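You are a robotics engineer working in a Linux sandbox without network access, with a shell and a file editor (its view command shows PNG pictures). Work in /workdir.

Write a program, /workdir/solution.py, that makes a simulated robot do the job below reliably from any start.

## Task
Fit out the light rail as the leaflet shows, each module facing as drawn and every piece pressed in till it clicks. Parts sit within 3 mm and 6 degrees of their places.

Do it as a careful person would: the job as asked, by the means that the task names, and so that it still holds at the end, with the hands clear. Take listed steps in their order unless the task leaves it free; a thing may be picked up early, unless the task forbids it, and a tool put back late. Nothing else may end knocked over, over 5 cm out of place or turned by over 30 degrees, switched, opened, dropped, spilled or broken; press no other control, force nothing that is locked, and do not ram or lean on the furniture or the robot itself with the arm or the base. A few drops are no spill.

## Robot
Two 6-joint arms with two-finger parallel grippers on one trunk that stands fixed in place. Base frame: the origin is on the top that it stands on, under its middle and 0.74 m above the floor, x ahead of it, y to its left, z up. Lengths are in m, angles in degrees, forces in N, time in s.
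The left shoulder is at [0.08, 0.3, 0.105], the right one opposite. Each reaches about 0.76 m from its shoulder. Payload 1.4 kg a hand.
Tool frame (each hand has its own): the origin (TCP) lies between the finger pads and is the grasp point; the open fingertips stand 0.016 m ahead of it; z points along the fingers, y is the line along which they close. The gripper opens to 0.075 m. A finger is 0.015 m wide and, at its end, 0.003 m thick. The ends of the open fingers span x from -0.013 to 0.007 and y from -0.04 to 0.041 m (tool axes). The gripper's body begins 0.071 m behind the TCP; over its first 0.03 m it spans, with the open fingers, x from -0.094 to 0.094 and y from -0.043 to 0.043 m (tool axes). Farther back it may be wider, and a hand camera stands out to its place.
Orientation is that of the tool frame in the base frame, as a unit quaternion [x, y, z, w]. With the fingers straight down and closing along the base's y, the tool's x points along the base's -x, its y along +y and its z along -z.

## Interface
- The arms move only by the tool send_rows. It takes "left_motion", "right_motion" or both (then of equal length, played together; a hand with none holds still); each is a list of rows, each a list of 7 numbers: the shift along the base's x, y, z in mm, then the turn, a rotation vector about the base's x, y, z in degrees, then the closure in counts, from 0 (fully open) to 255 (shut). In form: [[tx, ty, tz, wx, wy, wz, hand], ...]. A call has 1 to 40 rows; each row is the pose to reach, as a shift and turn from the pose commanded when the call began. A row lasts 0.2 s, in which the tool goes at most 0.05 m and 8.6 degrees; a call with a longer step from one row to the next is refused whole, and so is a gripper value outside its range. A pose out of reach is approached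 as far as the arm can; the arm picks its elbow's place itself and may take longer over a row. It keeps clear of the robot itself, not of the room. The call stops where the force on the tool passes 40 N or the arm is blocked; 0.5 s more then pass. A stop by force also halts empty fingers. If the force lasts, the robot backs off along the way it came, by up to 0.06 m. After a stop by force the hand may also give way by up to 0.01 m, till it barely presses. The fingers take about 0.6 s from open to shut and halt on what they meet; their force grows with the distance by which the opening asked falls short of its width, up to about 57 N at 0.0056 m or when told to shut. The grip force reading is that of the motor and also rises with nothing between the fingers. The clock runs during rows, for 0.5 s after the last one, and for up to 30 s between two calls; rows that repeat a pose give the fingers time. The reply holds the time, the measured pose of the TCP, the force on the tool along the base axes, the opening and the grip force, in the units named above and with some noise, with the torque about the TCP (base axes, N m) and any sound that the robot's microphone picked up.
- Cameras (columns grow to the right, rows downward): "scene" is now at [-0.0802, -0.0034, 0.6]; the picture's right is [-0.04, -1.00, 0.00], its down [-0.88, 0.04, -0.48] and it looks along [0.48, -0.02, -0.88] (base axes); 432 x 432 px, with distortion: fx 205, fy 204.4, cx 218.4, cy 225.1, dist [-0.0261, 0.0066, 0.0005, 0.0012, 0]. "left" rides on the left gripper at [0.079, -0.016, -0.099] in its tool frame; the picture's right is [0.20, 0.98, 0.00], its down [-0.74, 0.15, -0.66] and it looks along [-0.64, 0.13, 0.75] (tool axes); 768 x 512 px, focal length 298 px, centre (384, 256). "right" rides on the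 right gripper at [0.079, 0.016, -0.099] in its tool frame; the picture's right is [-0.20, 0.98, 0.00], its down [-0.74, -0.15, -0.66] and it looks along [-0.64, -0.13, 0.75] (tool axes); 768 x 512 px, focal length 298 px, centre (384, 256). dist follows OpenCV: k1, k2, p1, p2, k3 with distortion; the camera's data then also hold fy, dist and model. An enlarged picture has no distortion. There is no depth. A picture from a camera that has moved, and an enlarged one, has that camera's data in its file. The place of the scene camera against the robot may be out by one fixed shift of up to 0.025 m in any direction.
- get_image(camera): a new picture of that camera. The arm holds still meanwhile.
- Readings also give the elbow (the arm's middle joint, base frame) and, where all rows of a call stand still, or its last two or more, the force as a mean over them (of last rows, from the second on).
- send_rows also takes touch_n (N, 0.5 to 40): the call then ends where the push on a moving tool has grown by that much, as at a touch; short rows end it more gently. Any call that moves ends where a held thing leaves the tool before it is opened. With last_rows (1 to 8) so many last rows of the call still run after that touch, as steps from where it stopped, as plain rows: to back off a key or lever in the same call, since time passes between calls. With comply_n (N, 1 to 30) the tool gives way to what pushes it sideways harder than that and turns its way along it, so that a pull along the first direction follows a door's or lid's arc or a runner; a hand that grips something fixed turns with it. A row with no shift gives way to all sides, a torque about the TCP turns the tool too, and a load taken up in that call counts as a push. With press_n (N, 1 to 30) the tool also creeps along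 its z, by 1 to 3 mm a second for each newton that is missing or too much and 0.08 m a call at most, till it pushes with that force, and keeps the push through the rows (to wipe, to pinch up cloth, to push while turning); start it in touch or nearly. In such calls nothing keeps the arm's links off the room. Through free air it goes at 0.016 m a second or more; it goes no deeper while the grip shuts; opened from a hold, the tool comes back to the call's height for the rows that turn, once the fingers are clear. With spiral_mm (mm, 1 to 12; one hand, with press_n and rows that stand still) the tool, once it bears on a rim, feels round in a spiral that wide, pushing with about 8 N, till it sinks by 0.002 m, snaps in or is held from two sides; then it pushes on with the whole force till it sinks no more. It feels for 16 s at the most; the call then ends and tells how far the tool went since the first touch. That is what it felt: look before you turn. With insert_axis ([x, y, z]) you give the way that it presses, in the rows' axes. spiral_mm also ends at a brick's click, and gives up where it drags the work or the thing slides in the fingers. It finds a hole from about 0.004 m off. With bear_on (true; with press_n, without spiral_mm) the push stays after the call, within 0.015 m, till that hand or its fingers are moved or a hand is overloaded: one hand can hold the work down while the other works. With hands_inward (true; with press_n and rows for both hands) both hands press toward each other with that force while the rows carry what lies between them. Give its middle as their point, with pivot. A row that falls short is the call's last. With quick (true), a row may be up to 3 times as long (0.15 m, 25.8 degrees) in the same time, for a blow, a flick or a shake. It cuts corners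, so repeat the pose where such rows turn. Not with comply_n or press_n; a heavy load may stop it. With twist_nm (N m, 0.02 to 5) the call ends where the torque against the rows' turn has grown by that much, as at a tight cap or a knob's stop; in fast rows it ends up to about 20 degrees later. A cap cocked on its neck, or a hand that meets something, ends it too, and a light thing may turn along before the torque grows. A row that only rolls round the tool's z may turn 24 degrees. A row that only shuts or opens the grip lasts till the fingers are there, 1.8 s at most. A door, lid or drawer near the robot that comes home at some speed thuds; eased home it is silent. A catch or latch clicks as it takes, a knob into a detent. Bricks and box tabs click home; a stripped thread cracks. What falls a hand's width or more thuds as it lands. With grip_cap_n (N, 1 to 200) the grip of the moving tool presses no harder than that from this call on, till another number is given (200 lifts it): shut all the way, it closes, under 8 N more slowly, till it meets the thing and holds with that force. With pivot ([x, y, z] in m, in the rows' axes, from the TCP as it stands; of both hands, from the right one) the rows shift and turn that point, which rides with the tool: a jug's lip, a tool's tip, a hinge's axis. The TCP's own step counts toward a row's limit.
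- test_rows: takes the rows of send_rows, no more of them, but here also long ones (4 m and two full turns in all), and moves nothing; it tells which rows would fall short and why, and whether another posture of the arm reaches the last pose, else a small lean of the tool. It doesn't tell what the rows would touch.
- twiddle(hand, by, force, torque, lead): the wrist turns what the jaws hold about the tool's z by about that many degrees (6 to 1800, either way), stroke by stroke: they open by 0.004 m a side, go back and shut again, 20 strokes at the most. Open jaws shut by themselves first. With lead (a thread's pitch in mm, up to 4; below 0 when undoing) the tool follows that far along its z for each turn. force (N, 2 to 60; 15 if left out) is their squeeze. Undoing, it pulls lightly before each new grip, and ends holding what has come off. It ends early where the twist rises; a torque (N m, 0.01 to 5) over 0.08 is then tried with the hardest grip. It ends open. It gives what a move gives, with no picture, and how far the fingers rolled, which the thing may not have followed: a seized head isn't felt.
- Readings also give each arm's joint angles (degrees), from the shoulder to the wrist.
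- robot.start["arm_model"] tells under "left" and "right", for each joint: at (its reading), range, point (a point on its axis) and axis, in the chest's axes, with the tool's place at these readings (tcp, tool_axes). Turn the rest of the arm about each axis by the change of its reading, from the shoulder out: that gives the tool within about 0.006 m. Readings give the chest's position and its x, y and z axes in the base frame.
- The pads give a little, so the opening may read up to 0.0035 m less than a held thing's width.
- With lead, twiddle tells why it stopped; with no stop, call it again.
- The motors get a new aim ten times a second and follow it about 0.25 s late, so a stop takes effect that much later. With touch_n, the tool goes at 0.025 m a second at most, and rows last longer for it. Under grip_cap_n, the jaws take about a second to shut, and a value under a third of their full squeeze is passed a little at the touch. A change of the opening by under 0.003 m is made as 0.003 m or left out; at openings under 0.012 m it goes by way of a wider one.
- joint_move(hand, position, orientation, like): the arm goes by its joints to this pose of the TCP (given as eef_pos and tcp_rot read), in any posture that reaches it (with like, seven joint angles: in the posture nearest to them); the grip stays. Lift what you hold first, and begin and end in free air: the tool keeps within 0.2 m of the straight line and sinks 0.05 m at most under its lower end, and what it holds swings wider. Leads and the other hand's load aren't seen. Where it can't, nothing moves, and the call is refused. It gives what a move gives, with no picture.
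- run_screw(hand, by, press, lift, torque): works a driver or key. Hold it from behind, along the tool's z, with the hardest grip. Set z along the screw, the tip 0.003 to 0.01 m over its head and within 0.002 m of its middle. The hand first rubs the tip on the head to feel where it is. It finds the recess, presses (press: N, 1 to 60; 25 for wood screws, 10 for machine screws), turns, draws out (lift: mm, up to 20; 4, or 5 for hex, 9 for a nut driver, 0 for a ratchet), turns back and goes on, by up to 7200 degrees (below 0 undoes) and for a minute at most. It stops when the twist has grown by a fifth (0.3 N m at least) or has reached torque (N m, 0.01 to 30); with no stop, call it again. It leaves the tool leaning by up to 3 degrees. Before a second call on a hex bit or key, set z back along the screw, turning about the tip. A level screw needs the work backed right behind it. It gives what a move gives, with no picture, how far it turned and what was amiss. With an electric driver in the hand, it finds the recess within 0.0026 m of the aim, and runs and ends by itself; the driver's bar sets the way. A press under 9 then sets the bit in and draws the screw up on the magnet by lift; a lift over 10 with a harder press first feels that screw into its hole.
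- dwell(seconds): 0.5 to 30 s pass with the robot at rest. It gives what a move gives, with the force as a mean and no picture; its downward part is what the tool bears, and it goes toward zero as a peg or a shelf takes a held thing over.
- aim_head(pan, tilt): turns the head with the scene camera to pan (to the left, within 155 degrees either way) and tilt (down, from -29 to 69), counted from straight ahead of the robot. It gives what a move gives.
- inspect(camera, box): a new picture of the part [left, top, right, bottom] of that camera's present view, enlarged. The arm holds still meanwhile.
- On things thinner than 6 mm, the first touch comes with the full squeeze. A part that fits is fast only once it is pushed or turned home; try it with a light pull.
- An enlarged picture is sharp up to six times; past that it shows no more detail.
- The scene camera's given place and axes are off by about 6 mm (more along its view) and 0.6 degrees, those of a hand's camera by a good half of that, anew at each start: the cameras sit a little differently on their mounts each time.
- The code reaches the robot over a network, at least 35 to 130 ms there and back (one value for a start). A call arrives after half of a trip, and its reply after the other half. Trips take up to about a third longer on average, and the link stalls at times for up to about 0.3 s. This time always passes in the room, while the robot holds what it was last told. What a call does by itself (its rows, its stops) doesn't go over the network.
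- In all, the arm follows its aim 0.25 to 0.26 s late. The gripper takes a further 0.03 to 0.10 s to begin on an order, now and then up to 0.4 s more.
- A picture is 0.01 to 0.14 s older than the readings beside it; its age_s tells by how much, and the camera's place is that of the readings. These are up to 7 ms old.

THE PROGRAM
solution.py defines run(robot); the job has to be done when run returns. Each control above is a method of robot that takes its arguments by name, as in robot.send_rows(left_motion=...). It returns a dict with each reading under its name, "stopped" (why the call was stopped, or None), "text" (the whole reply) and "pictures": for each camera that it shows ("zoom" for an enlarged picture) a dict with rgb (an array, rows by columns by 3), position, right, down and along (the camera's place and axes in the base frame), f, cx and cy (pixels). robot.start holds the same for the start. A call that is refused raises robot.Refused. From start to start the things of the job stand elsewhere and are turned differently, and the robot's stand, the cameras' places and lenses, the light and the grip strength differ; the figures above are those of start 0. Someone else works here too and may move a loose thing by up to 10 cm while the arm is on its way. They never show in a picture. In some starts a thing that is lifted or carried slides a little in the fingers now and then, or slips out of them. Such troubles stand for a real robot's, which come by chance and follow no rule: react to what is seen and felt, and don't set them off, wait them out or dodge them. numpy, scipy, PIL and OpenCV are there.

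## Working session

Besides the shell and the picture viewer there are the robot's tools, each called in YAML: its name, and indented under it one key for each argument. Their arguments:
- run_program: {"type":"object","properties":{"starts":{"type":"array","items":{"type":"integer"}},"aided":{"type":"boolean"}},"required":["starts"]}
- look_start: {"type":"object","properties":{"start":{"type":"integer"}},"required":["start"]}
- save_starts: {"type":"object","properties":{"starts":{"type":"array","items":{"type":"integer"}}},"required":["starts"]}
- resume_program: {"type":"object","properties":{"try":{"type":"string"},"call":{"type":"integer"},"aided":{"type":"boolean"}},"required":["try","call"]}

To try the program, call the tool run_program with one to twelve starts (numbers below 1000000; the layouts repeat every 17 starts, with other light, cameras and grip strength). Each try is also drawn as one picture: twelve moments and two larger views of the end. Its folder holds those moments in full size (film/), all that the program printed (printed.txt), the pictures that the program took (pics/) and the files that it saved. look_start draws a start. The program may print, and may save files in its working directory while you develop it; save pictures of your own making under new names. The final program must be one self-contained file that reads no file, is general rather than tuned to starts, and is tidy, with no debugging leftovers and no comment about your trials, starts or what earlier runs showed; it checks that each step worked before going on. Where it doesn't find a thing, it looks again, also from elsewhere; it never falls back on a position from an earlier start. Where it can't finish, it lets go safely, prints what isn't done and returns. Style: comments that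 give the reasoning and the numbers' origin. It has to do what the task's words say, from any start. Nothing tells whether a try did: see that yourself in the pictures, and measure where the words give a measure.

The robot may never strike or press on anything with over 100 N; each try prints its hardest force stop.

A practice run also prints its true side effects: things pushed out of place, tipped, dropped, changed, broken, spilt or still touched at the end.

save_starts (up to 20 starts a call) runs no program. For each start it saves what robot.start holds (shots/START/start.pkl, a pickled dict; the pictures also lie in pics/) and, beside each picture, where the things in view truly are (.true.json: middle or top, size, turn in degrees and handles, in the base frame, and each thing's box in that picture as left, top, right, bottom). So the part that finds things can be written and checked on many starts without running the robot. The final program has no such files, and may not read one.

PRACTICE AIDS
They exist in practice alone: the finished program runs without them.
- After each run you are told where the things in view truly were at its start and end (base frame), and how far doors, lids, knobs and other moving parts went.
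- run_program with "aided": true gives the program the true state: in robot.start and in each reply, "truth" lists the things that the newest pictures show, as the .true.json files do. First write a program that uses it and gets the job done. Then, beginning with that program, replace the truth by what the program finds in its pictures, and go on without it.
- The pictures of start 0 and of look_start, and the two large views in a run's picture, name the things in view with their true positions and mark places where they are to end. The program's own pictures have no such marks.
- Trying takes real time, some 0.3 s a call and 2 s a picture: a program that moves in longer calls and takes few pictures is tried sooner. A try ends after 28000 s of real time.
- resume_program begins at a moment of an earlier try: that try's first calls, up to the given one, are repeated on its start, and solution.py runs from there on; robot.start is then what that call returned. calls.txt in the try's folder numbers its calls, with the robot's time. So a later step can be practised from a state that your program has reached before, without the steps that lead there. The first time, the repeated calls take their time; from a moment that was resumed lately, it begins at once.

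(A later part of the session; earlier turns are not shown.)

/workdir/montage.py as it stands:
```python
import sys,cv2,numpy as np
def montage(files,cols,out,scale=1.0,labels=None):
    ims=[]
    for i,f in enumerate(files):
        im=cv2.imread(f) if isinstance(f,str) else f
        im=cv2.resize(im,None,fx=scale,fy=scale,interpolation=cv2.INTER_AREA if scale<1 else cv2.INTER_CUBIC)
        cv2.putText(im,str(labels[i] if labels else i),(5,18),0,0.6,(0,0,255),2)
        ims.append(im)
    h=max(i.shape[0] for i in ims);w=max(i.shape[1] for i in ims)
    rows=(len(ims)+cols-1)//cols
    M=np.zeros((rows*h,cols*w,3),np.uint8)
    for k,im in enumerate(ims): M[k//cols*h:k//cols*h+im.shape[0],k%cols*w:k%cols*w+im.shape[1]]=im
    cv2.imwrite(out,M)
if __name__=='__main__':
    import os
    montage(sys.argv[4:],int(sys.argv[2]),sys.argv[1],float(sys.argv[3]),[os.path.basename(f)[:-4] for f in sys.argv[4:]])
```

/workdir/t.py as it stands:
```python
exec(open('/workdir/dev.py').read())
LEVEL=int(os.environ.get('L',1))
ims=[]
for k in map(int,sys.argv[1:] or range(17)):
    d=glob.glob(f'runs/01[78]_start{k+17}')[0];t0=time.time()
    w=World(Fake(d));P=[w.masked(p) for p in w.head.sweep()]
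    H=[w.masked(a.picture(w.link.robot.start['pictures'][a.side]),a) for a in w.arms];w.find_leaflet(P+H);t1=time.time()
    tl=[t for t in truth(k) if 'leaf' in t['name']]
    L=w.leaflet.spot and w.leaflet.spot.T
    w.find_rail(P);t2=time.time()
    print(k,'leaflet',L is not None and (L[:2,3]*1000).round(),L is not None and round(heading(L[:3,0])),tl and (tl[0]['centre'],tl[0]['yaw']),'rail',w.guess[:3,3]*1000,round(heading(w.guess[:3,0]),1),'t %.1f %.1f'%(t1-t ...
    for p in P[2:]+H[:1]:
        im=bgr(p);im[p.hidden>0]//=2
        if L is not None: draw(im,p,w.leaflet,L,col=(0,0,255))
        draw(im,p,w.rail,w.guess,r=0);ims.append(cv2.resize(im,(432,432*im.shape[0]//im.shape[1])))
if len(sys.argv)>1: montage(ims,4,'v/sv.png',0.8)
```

```bash
cd /workdir && ls && wc -l src/*.py dev.py exp_common.py t.py
```

```text
base.py
dev.py
exp.py
exp_common.py
exp_head.py
kin.py
kin0.py
montage.py
partfit.pkl
partfit.py
pics
railfit.pkl
railfit.py
runs
shots
solution.py
src
start0
t.py
truths.pkl
v
vis0.py
vis1.py
  145 src/a_geom.py
  268 src/b_things.py
  231 src/c_vision.py
  111 src/d_estimate.py
  110 src/e_arm.py
   39 src/f_head.py
  131 src/g_find.py
   71 src/h_world.py
   41 dev.py
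   25 exp_common.py
   16 t.py
 1188 total
```

```bash
cd /workdir && cat src/a_geom.py src/b_things.py
```

```text
import cv2
import numpy as np
from scipy.linalg import block_diag
from scipy.spatial.transform import Rotation

# ------------------------------------------------------------------ poses
# A pose is a 4 x 4 matrix. Most helpers also take stacks of them.

X, Y, Z = np.eye(3)
CORNERS = np.array([(x, y, z) for x in (-1, 1) for y in (-1, 1) for z in (-1, 1)])


def turn(axis, degrees):
    """Rotation matrices about the axis with this index."""
    a = np.radians(degrees)
    R = np.zeros(np.shape(a) + (3, 3))
    i, j = (axis + 1) % 3, (axis + 2) % 3
    R[..., axis, axis] = 1
    R[..., i, i] = R[..., j, j] = np.cos(a)
    R[..., j, i] = np.sin(a)
    R[..., i, j] = -np.sin(a)
    return R


def pose(R=np.eye(3), t=(0, 0, 0)):
    T = np.zeros(np.broadcast_shapes(np.shape(R)[:-2], np.shape(t)[:-1]) + (4, 4))
    T[..., :3, :3], T[..., :3, 3], T[..., 3, 3] = R, t, 1
    return T


def shift(x=0.0, y=0.0, z=0.0):
    return pose(t=(x, y, z))


def flat(x, y, yaw):
    """A pose on the bench top."""
    return pose(turn(2, yaw), np.stack(np.broadcast_arrays(x, y, 0.0), -1))


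def inv(T):
    Rt = np.swapaxes(T[..., :3, :3], -1, -2)
    return pose(Rt, -(Rt @ T[..., :3, 3:])[..., 0])


def apply(T, P):
    """Points P carried by the pose T, or by each pose of a stack."""
    t = T[..., None, :3, 3] if T.ndim > 2 else T[:3, 3]
    return np.asarray(P) @ np.swapaxes(T[..., :3, :3], -1, -2) + t


def nudge(x):
    """The pose for six numbers: a shift (m) and a rotation vector (rad)."""
    x = np.asarray(x, float)
    return pose(Rotation.from_rotvec(x[..., 3:]).as_matrix(), x[..., :3])


def gap(A, B):
    """The six numbers that lead from pose A to pose B, in A's axes."""
    T = inv(A) @ B
    return np.concatenate([T[..., :3, 3], Rotation.from_matrix(T[..., :3, :3]).as_rotvec()], -1)


def spread(mm, degrees):
    """Standard deviations for such six numbers."""
    return np.r_[np.broadcast_to(mm, 3) / 1000, np.radians(np.broadcast_to(degrees, 3))]


def heading(v):
    return np.degrees(np.arctan2(v[..., 1], v[..., 0]))


def norm(v):
    return np.linalg.norm(v, axis=-1)


def unit(v):
    return v / (norm(v)[..., None] + 1e-12)


def ramp(x, zero, one):
    return np.clip((x - zero) / (one - zero), 0, 1)


def line(a, b, n):
    """The middles of n equal pieces of the line from a to b."""
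    t = (np.arange(n)[:, None] + 0.5) / n
    return np.array(a) * (1 - t) + np.array(b) * t


# ------------------------------------------------------------------ the arm
# Lengths and limits are those of robot.start["arm_model"], written out so that the inverse has a
# closed form. Joints, the same for both arms: swing, shoulder, elbow, wrist pitch, wrist side, roll.

SIDE = {"left": 1, "right": -1}
UPPER_ARM = 0.264
FOREARM = np.array([0.245, 0, 0.06])
WRIST_LINK = 0.074
WRIST_TO_TCP = np.array([0.044, 0, 0.1663])
LOWEST = np.array([-148, -88, 16, -88, -88, -118.0])     # the elbow is straight at 14
HIGHEST = np.array([148, 118, 175, 88, 88, 118.0])
DOWN = np.diag([-1.0, 1, -1])


def arm_foot(side):
    return np.array([0.06, 0.3 * SIDE[side], 0.0])


def arm_frames(side, q):
    """Poses of the upper arm, the forearm, the wrist link, the wrist and the tool."""
    q = np.asarray(q, float)
    swing = turn(2, q[..., 0])
    upper = pose(swing @ turn(1, q[..., 1]), arm_foot(side) + swing @ [0.02, 0, 0.105])
    fore = upper @ pose(turn(1, q[..., 2] - 90), UPPER_ARM * Z)
    link = fore @ pose(turn(1, q[..., 3] - 90), FOREARM)
    wrist = link @ pose(turn(0, q[..., 4]), -WRIST_LINK * Z)
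    tool = wrist @ pose(turn(2, q[..., 5]) @ DOWN) @ pose(t=WRIST_TO_TCP)
    return upper, fore, link, wrist, tool


def forward(side, q):
    return arm_frames(side, q)[-1]


def inverse(side, T):
    """Joint angles, elbow up, for tool poses; not a number where a pose is too far."""
    w = T[..., :3, 3] - T[..., :3, :3] @ WRIST_TO_TCP - arm_foot(side) - 0.105 * Z
    swing = heading(w)
    R = turn(2, -swing) @ T[..., :3, :3]
    aside = np.degrees(np.arcsin(np.clip(R[..., 1, 2], -1, 1)))
    pitch = np.degrees(np.arctan2(-R[..., 0, 2], -R[..., 2, 2]))
    roll = heading((turn(0, -aside) @ turn(1, -pitch) @ R @ DOWN)[..., 0])
    out = norm(w[..., :2]) - 0.02 + WRIST_LINK * np.sin(np.radians(pitch))
    up = w[..., 2] + WRIST_LINK * np.cos(np.radians(pitch))
    a, b = UPPER_ARM, norm(FOREARM)
    with np.errstate(invalid="ignore"):
        bend = np.arccos((out ** 2 + up ** 2 - a * a - b * b) / (2 * a * b))
    shoulder = np.degrees(np.arctan2(out, up) - np.arctan2(b * np.sin(bend), a + b * np.cos(bend)))
    elbow = np.degrees(bend + np.arctan2(FOREARM[2], FOREARM[0]))
    return np.stack([swing, shoulder, elbow, pitch + 180 - shoulder - elbow, aside, roll], -1)


def slack(q):
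    """Degrees left to the nearest joint limit."""
    return np.nan_to_num(np.minimum(q - LOWEST, HIGHEST - q).min(-1), nan=-99)

# ------------------------------------------------------------------ the things
# Sizes are measured in close-up pictures, with a module's 58 x 40 mm as the scale.
# A part's frame is at the middle of its body: x along the rail, toward a module's button or the
# feed's lamps, and z up as it sits in the rail. The rail's frame is on the bench under its middle,
# x from the feed's end to the other end; the yellow arrow is then on the wall at -y.

MODULE = np.array([0.029, 0.020, 0.013])          # half sizes
CAP = np.array([0.011, 0.020, 0.0155])
ROUNDING = 0.0018
BUTTON_X, BUTTON_HEIGHT = 0.0145, 0.005
PITCH = 0.062                                     # 58 mm, 1 mm of play and a divider of 3 mm
DIVIDERS = np.r_[-0.212, PITCH * np.arange(-3, 4), 0.212]
RAIL_END, WALL_IN, WALL_OUT = 0.2135, 0.0205, 0.0232
FLOOR, COPPER_TOP, DIVIDER_TOP, WALL_TOP = 0.007, 0.0074, 0.0126, 0.016
SCREWS = [np.array([x, y, 0.006]) for x in (-0.124, 0.124) for y in (-0.033, 0.033)]
LABEL = np.array([[-0.181, -WALL_OUT, 0.002], [-0.153, -WALL_OUT, 0.0125]])
# The leaflet's frame is under the middle of its stand; the board faces -y and leans back.
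BOARD_FOOT, BOARD_TOP, BOARD_HALF = np.array([0, -0.0965, 0]), np.array([0, 0.045, 0.265]), 0.21

# What the leaflet shows, in the order of its steps: name, colour, slot counted from the arrow's
# end. The feed's socket and every display are toward that end; the caps' ribs are up.
BUILD = [("feed module", "grey", 1), ("green module", "green", 2), ("red module", "red", 3),
         ("white module", "white", 4), ("yellow module", "yellow", 5),
         ("purple module", "purple", 6), ("first end cap", "dark", 0),
         ("second end cap", "dark", 7)]


class Edges:
    """Points on the edges that a thing shows: where, the way along the edge, the way out of the
    colour that it bounds, how deep that colour is, and whether the edge is part of the outline."""

    def __init__(self):
        self.rows = []

    def add(self, points, along, out, colour, depth, outline=False, weight=1.0):
        self.rows += [(p, along, out, colour, depth, outline, weight) for p in points]

    def box(self, half, eye, colour):
        """The outline of a rounded box: the rays from the eye graze the rounding of some edges."""
        core = half - ROUNDING
        for k, along in enumerate(np.eye(3)):
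            across = np.eye(3)[[k - 1, k - 2]]
            for signs in ((1, 1), (1, -1), (-1, 1), (-1, -1)):
                middle = core * (signs @ across)
                out = unit(np.cross(along, middle - eye))
                out *= np.sign(out @ middle)
                if np.all(across @ out * signs >= 0):
                    ends = middle + np.outer([-1, 1], along) * (core[k] - 0.001)
                    self.add(line(*ends, round(core[k] / 0.0015)) + ROUNDING * out,
                             along, out, colour, 0.003, outline=True)

    def rectangle(self, x0, x1, y, z, outward, colour, depth):
        for x, s in ((x0, -1), (x1, 1)):
            self.add(line((x, 0.001 - y, z), (x, y - 0.001, z), 8), Y, X * s * outward, colour, depth)
            self.add(line((x0 + 0.001, s * y, z), (x1 - 0.001, s * y, z), 9), X, Y * s * outward,
                     colour, depth)

    def arc(self, centre, radius, towards, half_angle, outward, colour, depth, n=14):
        for out in turn(2, towards + np.linspace(-half_angle, half_angle, n))[:, :, 0]:
            self.add([centre + radius * out], np.array([-out[1], out[0], 0]), out * outward,
                     colour, depth)

    def include(self, other, T, weight):
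        R = T[:3, :3]
        self.rows += [(R @ p + T[:3, 3], R @ along, R @ out, colour, depth, False, w * weight)
                      for p, along, out, colour, depth, _, w in other.rows]

    def table(self):
        names = ("at", "along", "out", "colour", "depth", "outline", "weight")
        return {name: np.array(column) for name, column in zip(names, zip(*self.rows))}


class Part:
    def __init__(self, name, colour, slot):
        self.name, self.colour, self.slot = name, colour, slot
        self.is_cap = colour == "dark"
        self.half = CAP if self.is_cap else MODULE
        self.spot = None          # where it lies on the bench, while it does and is found
        self.top_known = False    # whether the face that belongs up has been told from its opposite
        self.in_rail = None       # pose in the rail's frame, once it is there

    def seat(self):
        return shift(DIVIDERS[self.slot:self.slot + 2].mean(), 0, FLOOR + self.half[2])

    def edges(self, eye):
        e, top = Edges(), self.half[2]
        e.box(self.half, eye, self.colour)
        if self.is_cap or eye[2] - top < 0.2 * norm(eye):
            return e
        if self.colour == "grey":
            e.rectangle(-0.025, 0.025, 0.015, top, -1, "light", 0.002)       # the dark label
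            e.rectangle(-0.021, -0.0028, 0.0085, top, 1, "white", 0.001)     # the socket's frame
        else:
            e.rectangle(-0.0254, -0.0015, 0.009, top, -1, self.colour, 0.002)    # the display
            near = heading(eye - BUTTON_X * X)
            e.arc(np.array([BUTTON_X, 0, top]), 0.0117, near, 80, -1, self.colour, 0.0012)
            if self.colour != "white":
                e.arc(np.array([BUTTON_X, 0, top + BUTTON_HEIGHT]), 0.01, near + 180, 95, 1,
                      "white", 0.003)
        return e

    def screens(self, T):
        """Boxes with which a thing hides some of its own edges."""
        return []

    def boxes(self, T):
        """The space that it fills, as pairs of a pose and half sizes."""
        if self.colour in ("dark", "grey"):
            return [(T, self.half)]
        button = T @ shift(BUTTON_X, 0, self.half[2] + BUTTON_HEIGHT / 2)
        return [(T, self.half), (button, np.array([0.0105, 0.0105, BUTTON_HEIGHT / 2]))]

    def lowest(self, R):
        """How far it reaches below its middle when turned by R."""
        return np.abs(R[..., 2, :]) @ (self.half - ROUNDING) + ROUNDING

    def faces(self):
        """The ways in which it can lie, as far as its shape tells them apart; the usual one first."""
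        return [ON_END[0], UPRIGHT, ON_SIDE[0]] if self.is_cap else [UPRIGHT, *ON_SIDE, *ON_END, OVERTURNED]

    def resting(self, face, x, y, yaw):
        """Poses on the bench; face turns the part so that the wanted side is up."""
        return flat(x, y, yaw) @ pose(face, self.lowest(face) * Z)


UPRIGHT = np.eye(3)
ON_END = [turn(1, -90), turn(1, 90)]
ON_SIDE = [turn(0, 90), turn(0, -90)]
OVERTURNED = turn(0, 180)


class Rail:
    name = "rail"

    def __init__(self, parts):
        self.parts, self.spot = parts, None

    def fitted(self):
        return [p for p in self.parts if p.in_rail is not None]

    def edges(self, eye):
        e, taken = Edges(), [p.slot for p in self.fitted()]
        for slot in range(8):
            if slot in taken:
                continue
            a, b = DIVIDERS[slot:slot + 2]
            # The floor mirrors a divider, so its foot is a less sure edge than its top.
            for x, s in ((a + 0.0015, 1), (b - 0.0015, -1)):
                z, weight = (COPPER_TOP, 0.6) if s * (eye[0] - x) > 0 else (DIVIDER_TOP, 1.0)
                e.add(line((x, -0.017, z), (x, 0.017, z), 12), Y, X * s, "dark", 0.0015,
                      weight=weight)
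            if 0 < slot < 7:
                for y, s in ((-0.009, -1), (-0.004, 1), (0.004, -1), (0.009, 1)):
                    e.add(line((a + 0.007, y, COPPER_TOP), (b - 0.007, y, COPPER_TOP), 6), X, Y * s,
                          "copper", 0.002)
        for s in (-1, 1):
            e.add(line((-0.21, s * WALL_OUT, WALL_TOP), (0.21, s * WALL_OUT, WALL_TOP), 60), X,
                  Y * s, "white", 0.0012, outline=True)
            for y in (-0.0218, 0.0218):
                e.add([(s * RAIL_END, y, WALL_TOP)], Y, X * s, "white", 0.003, outline=True)
        for screw in SCREWS:
            e.arc(screw, 0.0034, 0, 162, 1, "white", 0.0017, n=10)
        for p in self.fitted():
            e.include(p.edges(apply(inv(p.in_rail), eye)), p.in_rail, 0.5)
        return e

    def screens(self, T):
        half = np.array([RAIL_END, (WALL_OUT - WALL_IN) / 2, WALL_TOP / 2])
        walls = [(T @ shift(0, s * (WALL_IN + half[1]), half[2]), half) for s in (-1, 1)]
        return walls + [(T @ p.in_rail, p.half - 0.0008) for p in self.fitted()]

    def boxes(self, T):
        body = (T @ shift(z=WALL_TOP / 2), np.array([RAIL_END, WALL_OUT, WALL_TOP / 2]))
        feet = [(T @ shift(x, 0, 0.003), np.array([0.01, 0.043, 0.003])) for x in (-0.124, 0.124)]
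        return [body] + feet


class Leaflet:
    name = "leaflet"
    up = BOARD_TOP - BOARD_FOOT
    board = pose(turn(0, -heading(up[[2, 1]])), (BOARD_FOOT + BOARD_TOP) / 2)

    def __init__(self):
        self.spot = None

    def edges(self, eye):
        e = Edges()
        for s, middle in ((-1, BOARD_FOOT), (1, BOARD_TOP)):
            across = s * BOARD_HALF * X
            e.add(line(middle - across, middle + across, 40), X, s * unit(self.up), "pale", 0.005)
            e.add(line(BOARD_FOOT + across, BOARD_TOP + across, 30), unit(self.up), s * X, "pale", 0.005)
            e.add(line(BOARD_FOOT + across, across - BOARD_FOOT, 20), Y, s * X, "pale", 0.005)
        e.add(line(-BOARD_HALF * X, BOARD_HALF * X, 40) - BOARD_FOOT, X, Y, "pale", 0.005)
        return e

    def screens(self, T):
        return self.boxes(T)[:1]

    def boxes(self, T):
        """The board, and the stand behind it as steps under the board."""
        boxes = [(T @ self.board, np.array([BOARD_HALF, 0.004, norm(self.up) / 2]))]
        for share in (0.05, 0.45, 0.85):
            _, front, top = BOARD_FOOT + share * self.up
            half = np.array([BOARD_HALF, (-BOARD_FOOT[1] - front) / 2, top / 2])
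            boxes.append((T @ shift(0, front + half[1], half[2]), half))
        return boxes


# ------------------------------------------------------------------ the robot's own shape
# Taken from pictures of the hand and the trunk. A finger is a wedge; each of its sections gives
# z, the least and the greatest x, and the thickness, in the tool's frame.

TIP = 0.016
FINGER = np.array([[TIP, -0.006, 0.006, 0.003], [0.0, -0.017, 0.007, 0.006],
                   [-0.025, -0.042, 0.008, 0.013], [-0.049, -0.088, 0.009, 0.026],
                   [-0.062, -0.094, 0.009, 0.030]])
PALM = np.array([[x, y, z] for x in (-0.094, 0.009) for y in (-0.047, 0.047)
                 for z in (-0.062, -0.085)])
FULL_OPENING = 0.075


def balls(points, radius):
    return np.c_[points, np.full(len(points), radius)]


def hand_balls(side, opening):
    """The hand as balls (x, y, z, radius) in the tool's frame: fingers first, then its bulk."""
    fingers = []
    for z in (0.0145, 0.009, 0.002, -0.008, -0.02, -0.035, -0.056):
        low, high, thick = (np.interp(-z, -FINGER[:, 0], FINGER[:, k]) for k in (1, 2, 3))
        radius = min(thick / 2, 0.008)
        for x in np.linspace(low + radius, high - radius, 3):
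            fingers += [(x, s * (opening / 2 + thick - radius), z, radius) for s in (-1, 1)]
    y = -0.018 * SIDE[side]
    bulk = [balls([(x, y, -0.076) for x in (-0.082, -0.044, -0.006) for y in (-0.034, 0, 0.034)],
                  0.015),
            balls(line((-0.044, 0, -0.085), (-0.044, 0, -0.19), 3), 0.034),
            balls(line((-0.015, 0, -0.115), (0.08, y, -0.11), 4), 0.009),
            balls([(0.088, y, -0.11)], 0.019)]
    return np.array(fingers), np.vstack(bulk)


LINK_BALLS = [balls(line((0, 0, 0.02), (0, 0, 0.29), 6), 0.043),
              np.vstack([balls(line((-0.01, 0, 0.055), (0.27, 0, 0.06), 6), 0.043)]),
              balls([(0.04, 0, -0.03), (0.045, 0, -0.074), (0.075, 0, -0.074)], 0.037)]
TRUNK_BALLS = np.vstack([balls([(0, 0, 0.012)], 0.058), balls([(0, 0, 0.07)], 0.045),
                         balls(line((0, 0, 0.09), (-0.16, 0, 0.56), 16), 0.026)])


def placed(T, some):
    radii = np.broadcast_to(some[:, 3:], T.shape[:-2] + (len(some), 1))
    return np.concatenate([apply(T, some[:, :3]), radii], -1)


def foot_balls(side):
    return balls(arm_foot(side) + line((0, 0, 0), (0.015, 0, 0.13), 3), 0.052)


def foot_plate(side):
    return pose(t=arm_foot(side) + 0.004 * Z), np.array([0.04, 0.102, 0.004])


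def arm_balls(side, q, opening):
    frames = arm_frames(side, q)
    links = [placed(T, some) for T, some in zip(frames, LINK_BALLS)]
    return np.vstack(links + [placed(frames[-1], np.vstack(hand_balls(side, opening))),
                              foot_balls(side)])
```

```bash
cd /workdir && cat src/c_vision.py src/d_estimate.py
```

```text
# ------------------------------------------------------------------ seeing
# Colours are told by ratios, which brightness and a mild colour cast leave alone. Each map goes
# from 0 to 1. Upright faces mirror the blue bench, so the neutral colours allow some blue.

def blueness(r, b):
    return (b - r) / (b + r + 20)


COLOURS = {
    "bench": lambda r, g, b: (ramp(blueness(r, b), 0.25, 0.42) * ramp(g / (r + 5), 1.0, 1.3)
                              * ramp(b / (g + 5), 0.95, 1.15)),
    "copper": lambda r, g, b: (ramp(blueness(r, b), -0.18, -0.35) * ramp(g / (r + 5), 0.3, 0.42)
                               * ramp(g / (r + 5), 0.87, 0.77)),
    "white": lambda r, g, b: (ramp(np.minimum(r, b), 60, 140) * ramp(g / (r + 5), 0.75, 0.85)
                              * ramp(blueness(r, b), 0.35, 0.2)),
    "paper": lambda r, g, b: ramp(np.minimum(r, g), 90, 130) * ramp(b / (r + 5), 0.68, 0.78),
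    "dark": lambda r, g, b: ramp(np.maximum(r, g), 115, 80) * ramp(abs(blueness(r, b)), 0.42, 0.25),
    "grey": lambda r, g, b: ramp(abs(blueness(r, b)), 0.35, 0.2) * ramp(g, 30, 60) * ramp(g, 225, 185),
    "red": lambda r, g, b: ramp((r - np.maximum(g, b)) / (r + 30), 0.38, 0.52),
    "green": lambda r, g, b: ramp((g - np.maximum(r, b)) / (g + 30), 0.05, 0.2),
    "yellow": lambda r, g, b: ramp(blueness(r, b), -0.25, -0.42) * ramp(g / (r + 5), 0.62, 0.72),
    "purple": lambda r, g, b: (ramp((r - g) / (r + 30), 0.0, 0.12)
                               * ramp((b - g) / (b + 30), 0.15, 0.3)),
    "pale": lambda r, g, b: np.minimum(r, b) / 200,
    "light": lambda r, g, b: np.minimum(g / 150, 1),
}


def sample(image, uv, outside=np.nan):
    """The image at the pixels uv. OpenCV wants them as a table with short rows."""
    n = uv.size // 2
    table = np.zeros((n // 256 + 1, 256, 2), np.float32)
    table.reshape(-1, 2)[:n] = uv.reshape(-1, 2)
    out = cv2.remap(image, table, None, cv2.INTER_LINEAR, borderMode=cv2.BORDER_CONSTANT,
                    borderValue=(outside,) * 3)
    return out.reshape(-1, *image.shape[2:])[:n].reshape(uv.shape[:-1] + image.shape[2:])


class Picture:
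    """An undistorted picture, the pose T of its camera, and where the robot hides the view."""

    def __init__(self, data):
        self.rgb = data["rgb"].astype(np.float32)
        self.f, self.centre = data["f"], np.array([data["cx"], data["cy"]]) - 0.5
        axes = Rotation.from_matrix(np.c_[data["right"], data["down"], data["along"]])
        self.T = pose(axes.as_matrix(), data["position"])
        self.hidden = np.zeros(self.rgb.shape[:2], np.float32)
        self.maps = {}

    @property
    def eye(self):
        return self.T[:3, 3]

    def pixels(self, P):
        C = (P - self.eye) @ self.T[:3, :3]
        return np.clip(self.centre + self.f * C[..., :2] / np.maximum(C[..., 2:], 1e-3), -9e3, 9e3)

    def hide_hull(self, P, margin):
        hull = cv2.convexHull(self.pixels(P).astype(np.int32))
        cv2.fillConvexPoly(self.hidden, hull, 1)
        cv2.polylines(self.hidden, [hull], True, 1, max(1, round(2 * margin * self.f)))

    def hide_balls(self, some, margin):
        for ball in some:
            way = ball[:3] - self.eye
            if unit(way) @ self.T[:3, 2] > 0.45:
                a = unit(np.cross(way, self.T[:3, 0]))
                rim = turn(2, np.arange(0, 360, 30))[:, :2, 0] @ [a, np.cross(unit(way), a)]
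                self.hide_hull(ball[:3] + rim * (ball[3] + margin), 0)

    def hide_hand(self, tool, opening):
        # The margin covers the 3 mm by which the camera may sit off its given place.
        for s in (-1, 1):
            rings = [[(x, s * (opening / 2 + y), z) for x in (low, high) for y in (0, thick)]
                     for z, low, high, thick in FINGER]
            for a, b in zip(rings, rings[1:]):
                self.hide_hull(apply(tool, a + b), 0.015)
        self.hide_hull(apply(tool, PALM), 0.015)

    def map(self, colour, blur=0):
        """How much each pixel is of this colour; not a number where the robot hides it."""
        if (colour, blur) not in self.maps:
            m = COLOURS[colour](*cv2.split(cv2.GaussianBlur(self.rgb, (0, 0), 0.7)))
            m = cv2.GaussianBlur(m, (0, 0), blur) if blur else m
            self.maps[colour, blur] = np.where(self.hidden > 0, np.nan, m).astype(np.float32)
        return self.maps[colour, blur]

    def read(self, colour, P, blur=0):
        return sample(self.map(colour, blur), self.pixels(P))


def behind(P, eye, boxes):
    """Which of the points P some box hides from the eye. A box doesn't hide its own surface."""
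    hit = np.zeros(len(P), bool)
    for T, half in boxes:
        start, way = apply(inv(T), eye), (P - eye) @ T[:3, :3] + 1e-12
        a, b = (-half - start) / way, (half - start) / way
        enter, leave = np.minimum(a, b).max(1), np.maximum(a, b).min(1)
        hit |= ((leave - enter) * norm(way) > 0.0015) & (enter < 1 - 0.002 / norm(way)) & (leave > 0)
    return hit


def visible_edges(thing, T, picture, blockers):
    edges = thing.edges(apply(inv(T), picture.eye)).table()
    keep = ~behind(apply(T, edges["at"]), picture.eye, blockers + thing.screens(T))
    return {name: column[keep] for name, column in edges.items()}


def likeness(picture, edges, poses, blur=0, on_bench=True):
    """For each pose, the sum over the edges of how well their two sides match, and how many of the
    edges are in view. A loose thing's outline should have the bench outside it."""
    total, count = np.zeros(len(poses)), np.zeros(len(poses))
    for colour in set(edges["colour"]):
        for outline in (False, True):
            k = (edges["colour"] == colour) & (edges["outline"] == outline)
            if k.any():
                at, out, depth = edges["at"][k], edges["out"][k], edges["depth"][k, None]
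                inner = picture.read(colour, apply(poses, at - out * depth), blur)
                beyond = apply(poses, at + out * np.maximum(depth, 0.0025 * outline))
                if outline and on_bench:
                    match = inner * picture.read("bench", beyond, blur)
                else:
                    match = inner - picture.read(colour, beyond, blur)
                total += np.nansum(match, 1)
                count += np.isfinite(match).sum(1)
    return total, count


def evolve(score, T, sigma, basin):
    """The best pose near T. A match shows only within its basin, so poses are first strewn densely
    enough to hit it, and the best of them bred. Then a cloud narrows in on the very best."""
    draw = np.random.default_rng(0)

    def ranked(x, progress):
        return x[np.argsort(np.sum((x / sigma) ** 2, 1) - score(T @ nudge(x), progress))]

    mean, cells = np.zeros(6), np.prod(np.maximum(1.5 * sigma / basin, 1))
    if cells > 8:
        x = sigma * draw.normal(size=(int(np.clip(10 * cells, 400, 8000)), 6))
        for width in (0.8, 0.6, 0.4):
            x = np.repeat(ranked(x, 0)[:40], 12, 0)
            x += width * np.minimum(sigma, basin) * draw.normal(size=x.shape)
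        mean = ranked(x, 0)[0]
    cover = np.diag(np.minimum(sigma, basin) ** 2)
    for progress in (0, 0.2, 0.4, 0.6, 0.8):
        x = mean + draw.normal(size=(200, 6)) @ np.linalg.cholesky(cover).T
        x[0] = mean
        best = ranked(x, progress)[:20]
        mean, cover = best.mean(0), 1.2 * np.cov(best.T) + 0.1 * cover
    return T @ nudge(mean)


def search(picture, thing, T, sigma, blockers, frame=None, on_bench=True):
    """Coarse fit by colours. The uncertainty sigma is that of the given frame, else of T."""
    frame = T if frame is None else frame
    edges, rest = visible_edges(thing, T, picture, blockers), inv(frame) @ T
    if not len(edges["at"]):
        return T
    size = np.median(norm(apply(rest, edges["at"])))
    widest = min(sigma[:3].max() / 2, 0.002) * picture.f / norm(frame[:3, 3] - picture.eye)

    def score(frames, progress):
        blur = round(widest * (1 - progress) ** 2)
        return np.concatenate([likeness(picture, edges, some @ rest, blur, on_bench)[0]
                               for some in np.array_split(frames, 1 + len(frames) // 1000)])

    return evolve(score, frame, sigma, spread(3, np.degrees(0.003 / size))) @ rest


def find_edges(picture, edges, T, reach):
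    """Looks across each expected edge, up to reach pixels, for the sharpest step out of its colour.
    Gives the steps' pixels, the directions looked along, which were in view and which found."""
    P = apply(T, edges["at"])
    uv = picture.pixels(P)
    along, out = (picture.pixels(P + 1e-4 * edges[k] @ T[:3, :3].T) - uv for k in ("along", "out"))
    across = unit(along[:, ::-1] * [1, -1])
    across *= np.sign((across * out).sum(1))[:, None]
    offsets = np.arange(-reach - 2, reach + 2.1, 0.5)
    strip = uv[:, None] + across[:, None] * offsets[:, None]
    colour = np.zeros(strip.shape[:2])
    for name in set(edges["colour"]):
        k = edges["colour"] == name
        colour[k] = sample(picture.map(name), strip[k])
    rgb = sample(picture.rgb, strip, 0)
    step = norm(rgb[:, :-4] - rgb[:, 4:])
    before, here, after = step[:, 1:-3], step[:, 2:-2], step[:, 3:-1]
    leaves = np.clip(np.nan_to_num(colour[:, :-8] - colour[:, 8:]), 0, 0.6)
    gain = here * leaves * (here >= before) * (here >= after)
    k = np.arange(len(P)), gain.argmax(1)
    peak = 0.25 * (before[k] - after[k]) / (before[k] - 2 * here[k] + after[k] - 1e-6)
    in_view = np.isfinite(colour).all(1) & ((P - picture.eye) @ picture.T[:3, 2] > 0.03)
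    found = in_view & (gain[k] > 2.5)
    return uv + across * (offsets[k[1] + 4] + peak * found)[:, None], across, in_view, found


class Fit:
    """A thing's pose T, fitted to its edges in some pictures, starting from a pose that is good to
    sigma in the given frame. share is the part of the edges in view that agree with the result,
    count their number, and cover the covariance that remains."""

    def __init__(self, pictures, thing, T, sigma, blockers, frame=None, reaches=(6, 4, 2.5, 1.5)):
        frame = T if frame is None else frame
        rest, x = inv(frame) @ T, np.zeros(6)
        for reach in reaches:
            now = frame @ nudge(x) @ rest
            views = []
            for picture in pictures:
                # An enlarged picture is searched over more of its pixels, though a smaller angle.
                wide = reach * np.sqrt(max(picture.f / pictures[0].f, 1))
                edges = visible_edges(thing, now, picture, blockers)
                uv, across, in_view, found = find_edges(picture, edges, now, wide)
                views.append((picture, apply(rest, edges["at"][found]), uv[found], across[found],
                              edges["weight"][found], wide, in_view.sum()))
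            for _ in range(4):
                F = frame @ nudge(x)
                H, g, self.count = np.diag(sigma ** -2.0), -x / sigma ** 2, 0
                for picture, at, uv, across, weight, wide, _ in views:
                    P = apply(F, at)
                    miss = ((uv - picture.pixels(P)) * across).sum(1)
                    C = apply(inv(picture.T), P)
                    pull = np.c_[across, -(across * C[:, :2]).sum(1) / C[:, 2]] * picture.f / C[:, 2:]
                    pull = pull @ picture.T[:3, :3].T @ F[:3, :3]
                    J = np.c_[pull, np.cross(at, pull)]
                    w = weight ** 2 / (1 + (3 * miss / wide) ** 2)
                    H, g = H + J.T @ (J * w[:, None]), g + J.T @ (w * miss)
                    self.count += int((abs(miss) < 0.6 * wide).sum())
                x = x + np.linalg.solve(H, g)
        self.T = frame @ nudge(x) @ rest
        self.share = self.count / max(sum(view[-1] for view in views), 1)
        self.cover = np.linalg.inv(H)

# ------------------------------------------------------------------ what is where
# The joint readings are off by degrees and the cameras by millimetres. One Kalman filter holds
# these errors together with the places of the things; every sighting of a thing that lies flat on
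# the bench improves both.

class Estimate:
    def __init__(self):
        self.x, self.cover = np.zeros(0), np.zeros((0, 0))

    def add(self, sigma):
        """Takes in new unknowns, first guessed to be zero, and gives their indices."""
        self.x = np.r_[self.x, np.zeros(len(sigma))]
        self.cover = block_diag(self.cover, np.diag(np.square(sigma)))
        return np.arange(len(self.x) - len(sigma), len(self.x))

    def loosen(self, index, sigma):
        self.cover[index, index] += np.square(sigma)

    @staticmethod
    def slope(model, index, x):
        """The pose that the model gives for x, and how it changes with x."""
        T, J = model(x), np.zeros((6, len(x)))
        J[:, index] = gap(T, np.array([model(x + 1e-5 * e) for e in np.eye(len(x))[index]])).T / 1e-5
        return T, J

    def doubt(self, model, index):
        J = self.slope(model, index, self.x)[1]
        return np.sqrt(np.diag(J @ self.cover @ J.T))

    def update(self, model, index, seen, cover):
        """Takes in a measured pose, unless it is over seven standard deviations off."""
        x = self.x
        for _ in range(3):
            T, J = self.slope(model, index, x)
            miss = gap(T, seen) + J @ (x - self.x)
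            S = J @ self.cover @ J.T + cover
            gain = self.cover @ J.T @ np.linalg.inv(S)
            x = self.x + gain @ miss
        if miss @ np.linalg.solve(S, miss) > 7 ** 2:
            return False
        self.x, self.cover = x, self.cover - gain @ S @ gain.T
        return True


class Spot:
    """Where a thing lies: a first pose, and unknown corrections to it along the base's axes.
    Height and tilt are unknown only for a thing that isn't flat on the bench."""

    def __init__(self, estimate, T, mm=50, degrees=15, level=True):
        self.estimate, self.first, self.level = estimate, T, level
        self.free = [0, 1, 5] if level else list(range(6))
        self.index = estimate.add(spread(mm, degrees)[self.free])

    def model(self, x):
        change = np.zeros(6)
        change[self.free] = x[self.index]
        return pose(nudge(change)[:3, :3] @ self.first[:3, :3], self.first[:3, 3] + change[:3])

    @property
    def T(self):
        return self.model(self.estimate.x)


class Hold:
    """Where a part is in a hand. The flat pads centre and square it; between them it may lie
    anyhow, and slide."""

    def __init__(self, arm, in_tool):
        self.arm, self.estimate = arm, arm.estimate
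        across = np.argmax(abs(in_tool[1, :3]))
        way = in_tool[:3, across] * np.sign(in_tool[1, across])
        square = nudge(np.r_[0, 0, 0, np.cross(way, Y)])[:3, :3]
        self.middle, self.turned = in_tool[:3, 3] * [1, 0, 1], square @ in_tool[:3, :3]
        self.own = self.estimate.add(spread([3, 0.25, 3], [0.4, 3, 0.4]))
        self.index = np.r_[self.own, arm.joint_errors]

    def in_tool(self, x=None):
        x = self.estimate.x if x is None else x
        return pose(t=self.middle) @ nudge(x[self.own]) @ pose(self.turned)

    def model(self, x):
        return self.arm.model(x) @ self.in_tool(x)

    @property
    def T(self):
        return self.model(self.estimate.x)

    def may_have_slid(self, mm, degrees):
        self.estimate.loosen(self.own, spread([mm, 0.02, mm], [0.1, degrees, 0.1]))


def sight(estimate, picture, thing, place, blockers, frame=np.eye(4), sigma=None, least=30):
    """Fits a thing near where it is expected, and tells the filter. The frame, given in the thing's
    own, is about the middle of what is seen of it. Tells whether the thing was there."""
    def model(x):
        return inv(picture.model(x)) @ place.model(x) @ frame

    picture.T, T = picture.model(estimate.x), place.T
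    if likeness(picture, visible_edges(thing, T, picture, blockers), T[None])[1][0] < least:
        return False
    index = np.unique(np.r_[picture.index, place.index])
    if sigma is None:
        sigma = 1.3 * estimate.doubt(model, index) + spread(0.4, 0.2)
    T = search(picture, thing, T, sigma, blockers, T @ frame, isinstance(place, Spot))
    fit = Fit([picture], thing, T, 3 * sigma, blockers, T @ frame)
    moved = gap(place.T @ frame, fit.T @ frame)  #DEV
    good = fit.share > 0.7 and fit.count >= least and estimate.update(
        model, index, inv(picture.T) @ fit.T @ frame, fit.cover + np.diag(spread(0.1, 0.05) ** 2))
    trace(2, "sight", thing.name, good, round(fit.share, 2), fit.count, "moved", moved, "left", gap(picture.T @ model(estimate.x), fit.T @ frame), "sig", sigma)
    picture.T = picture.model(estimate.x)
    return good
```

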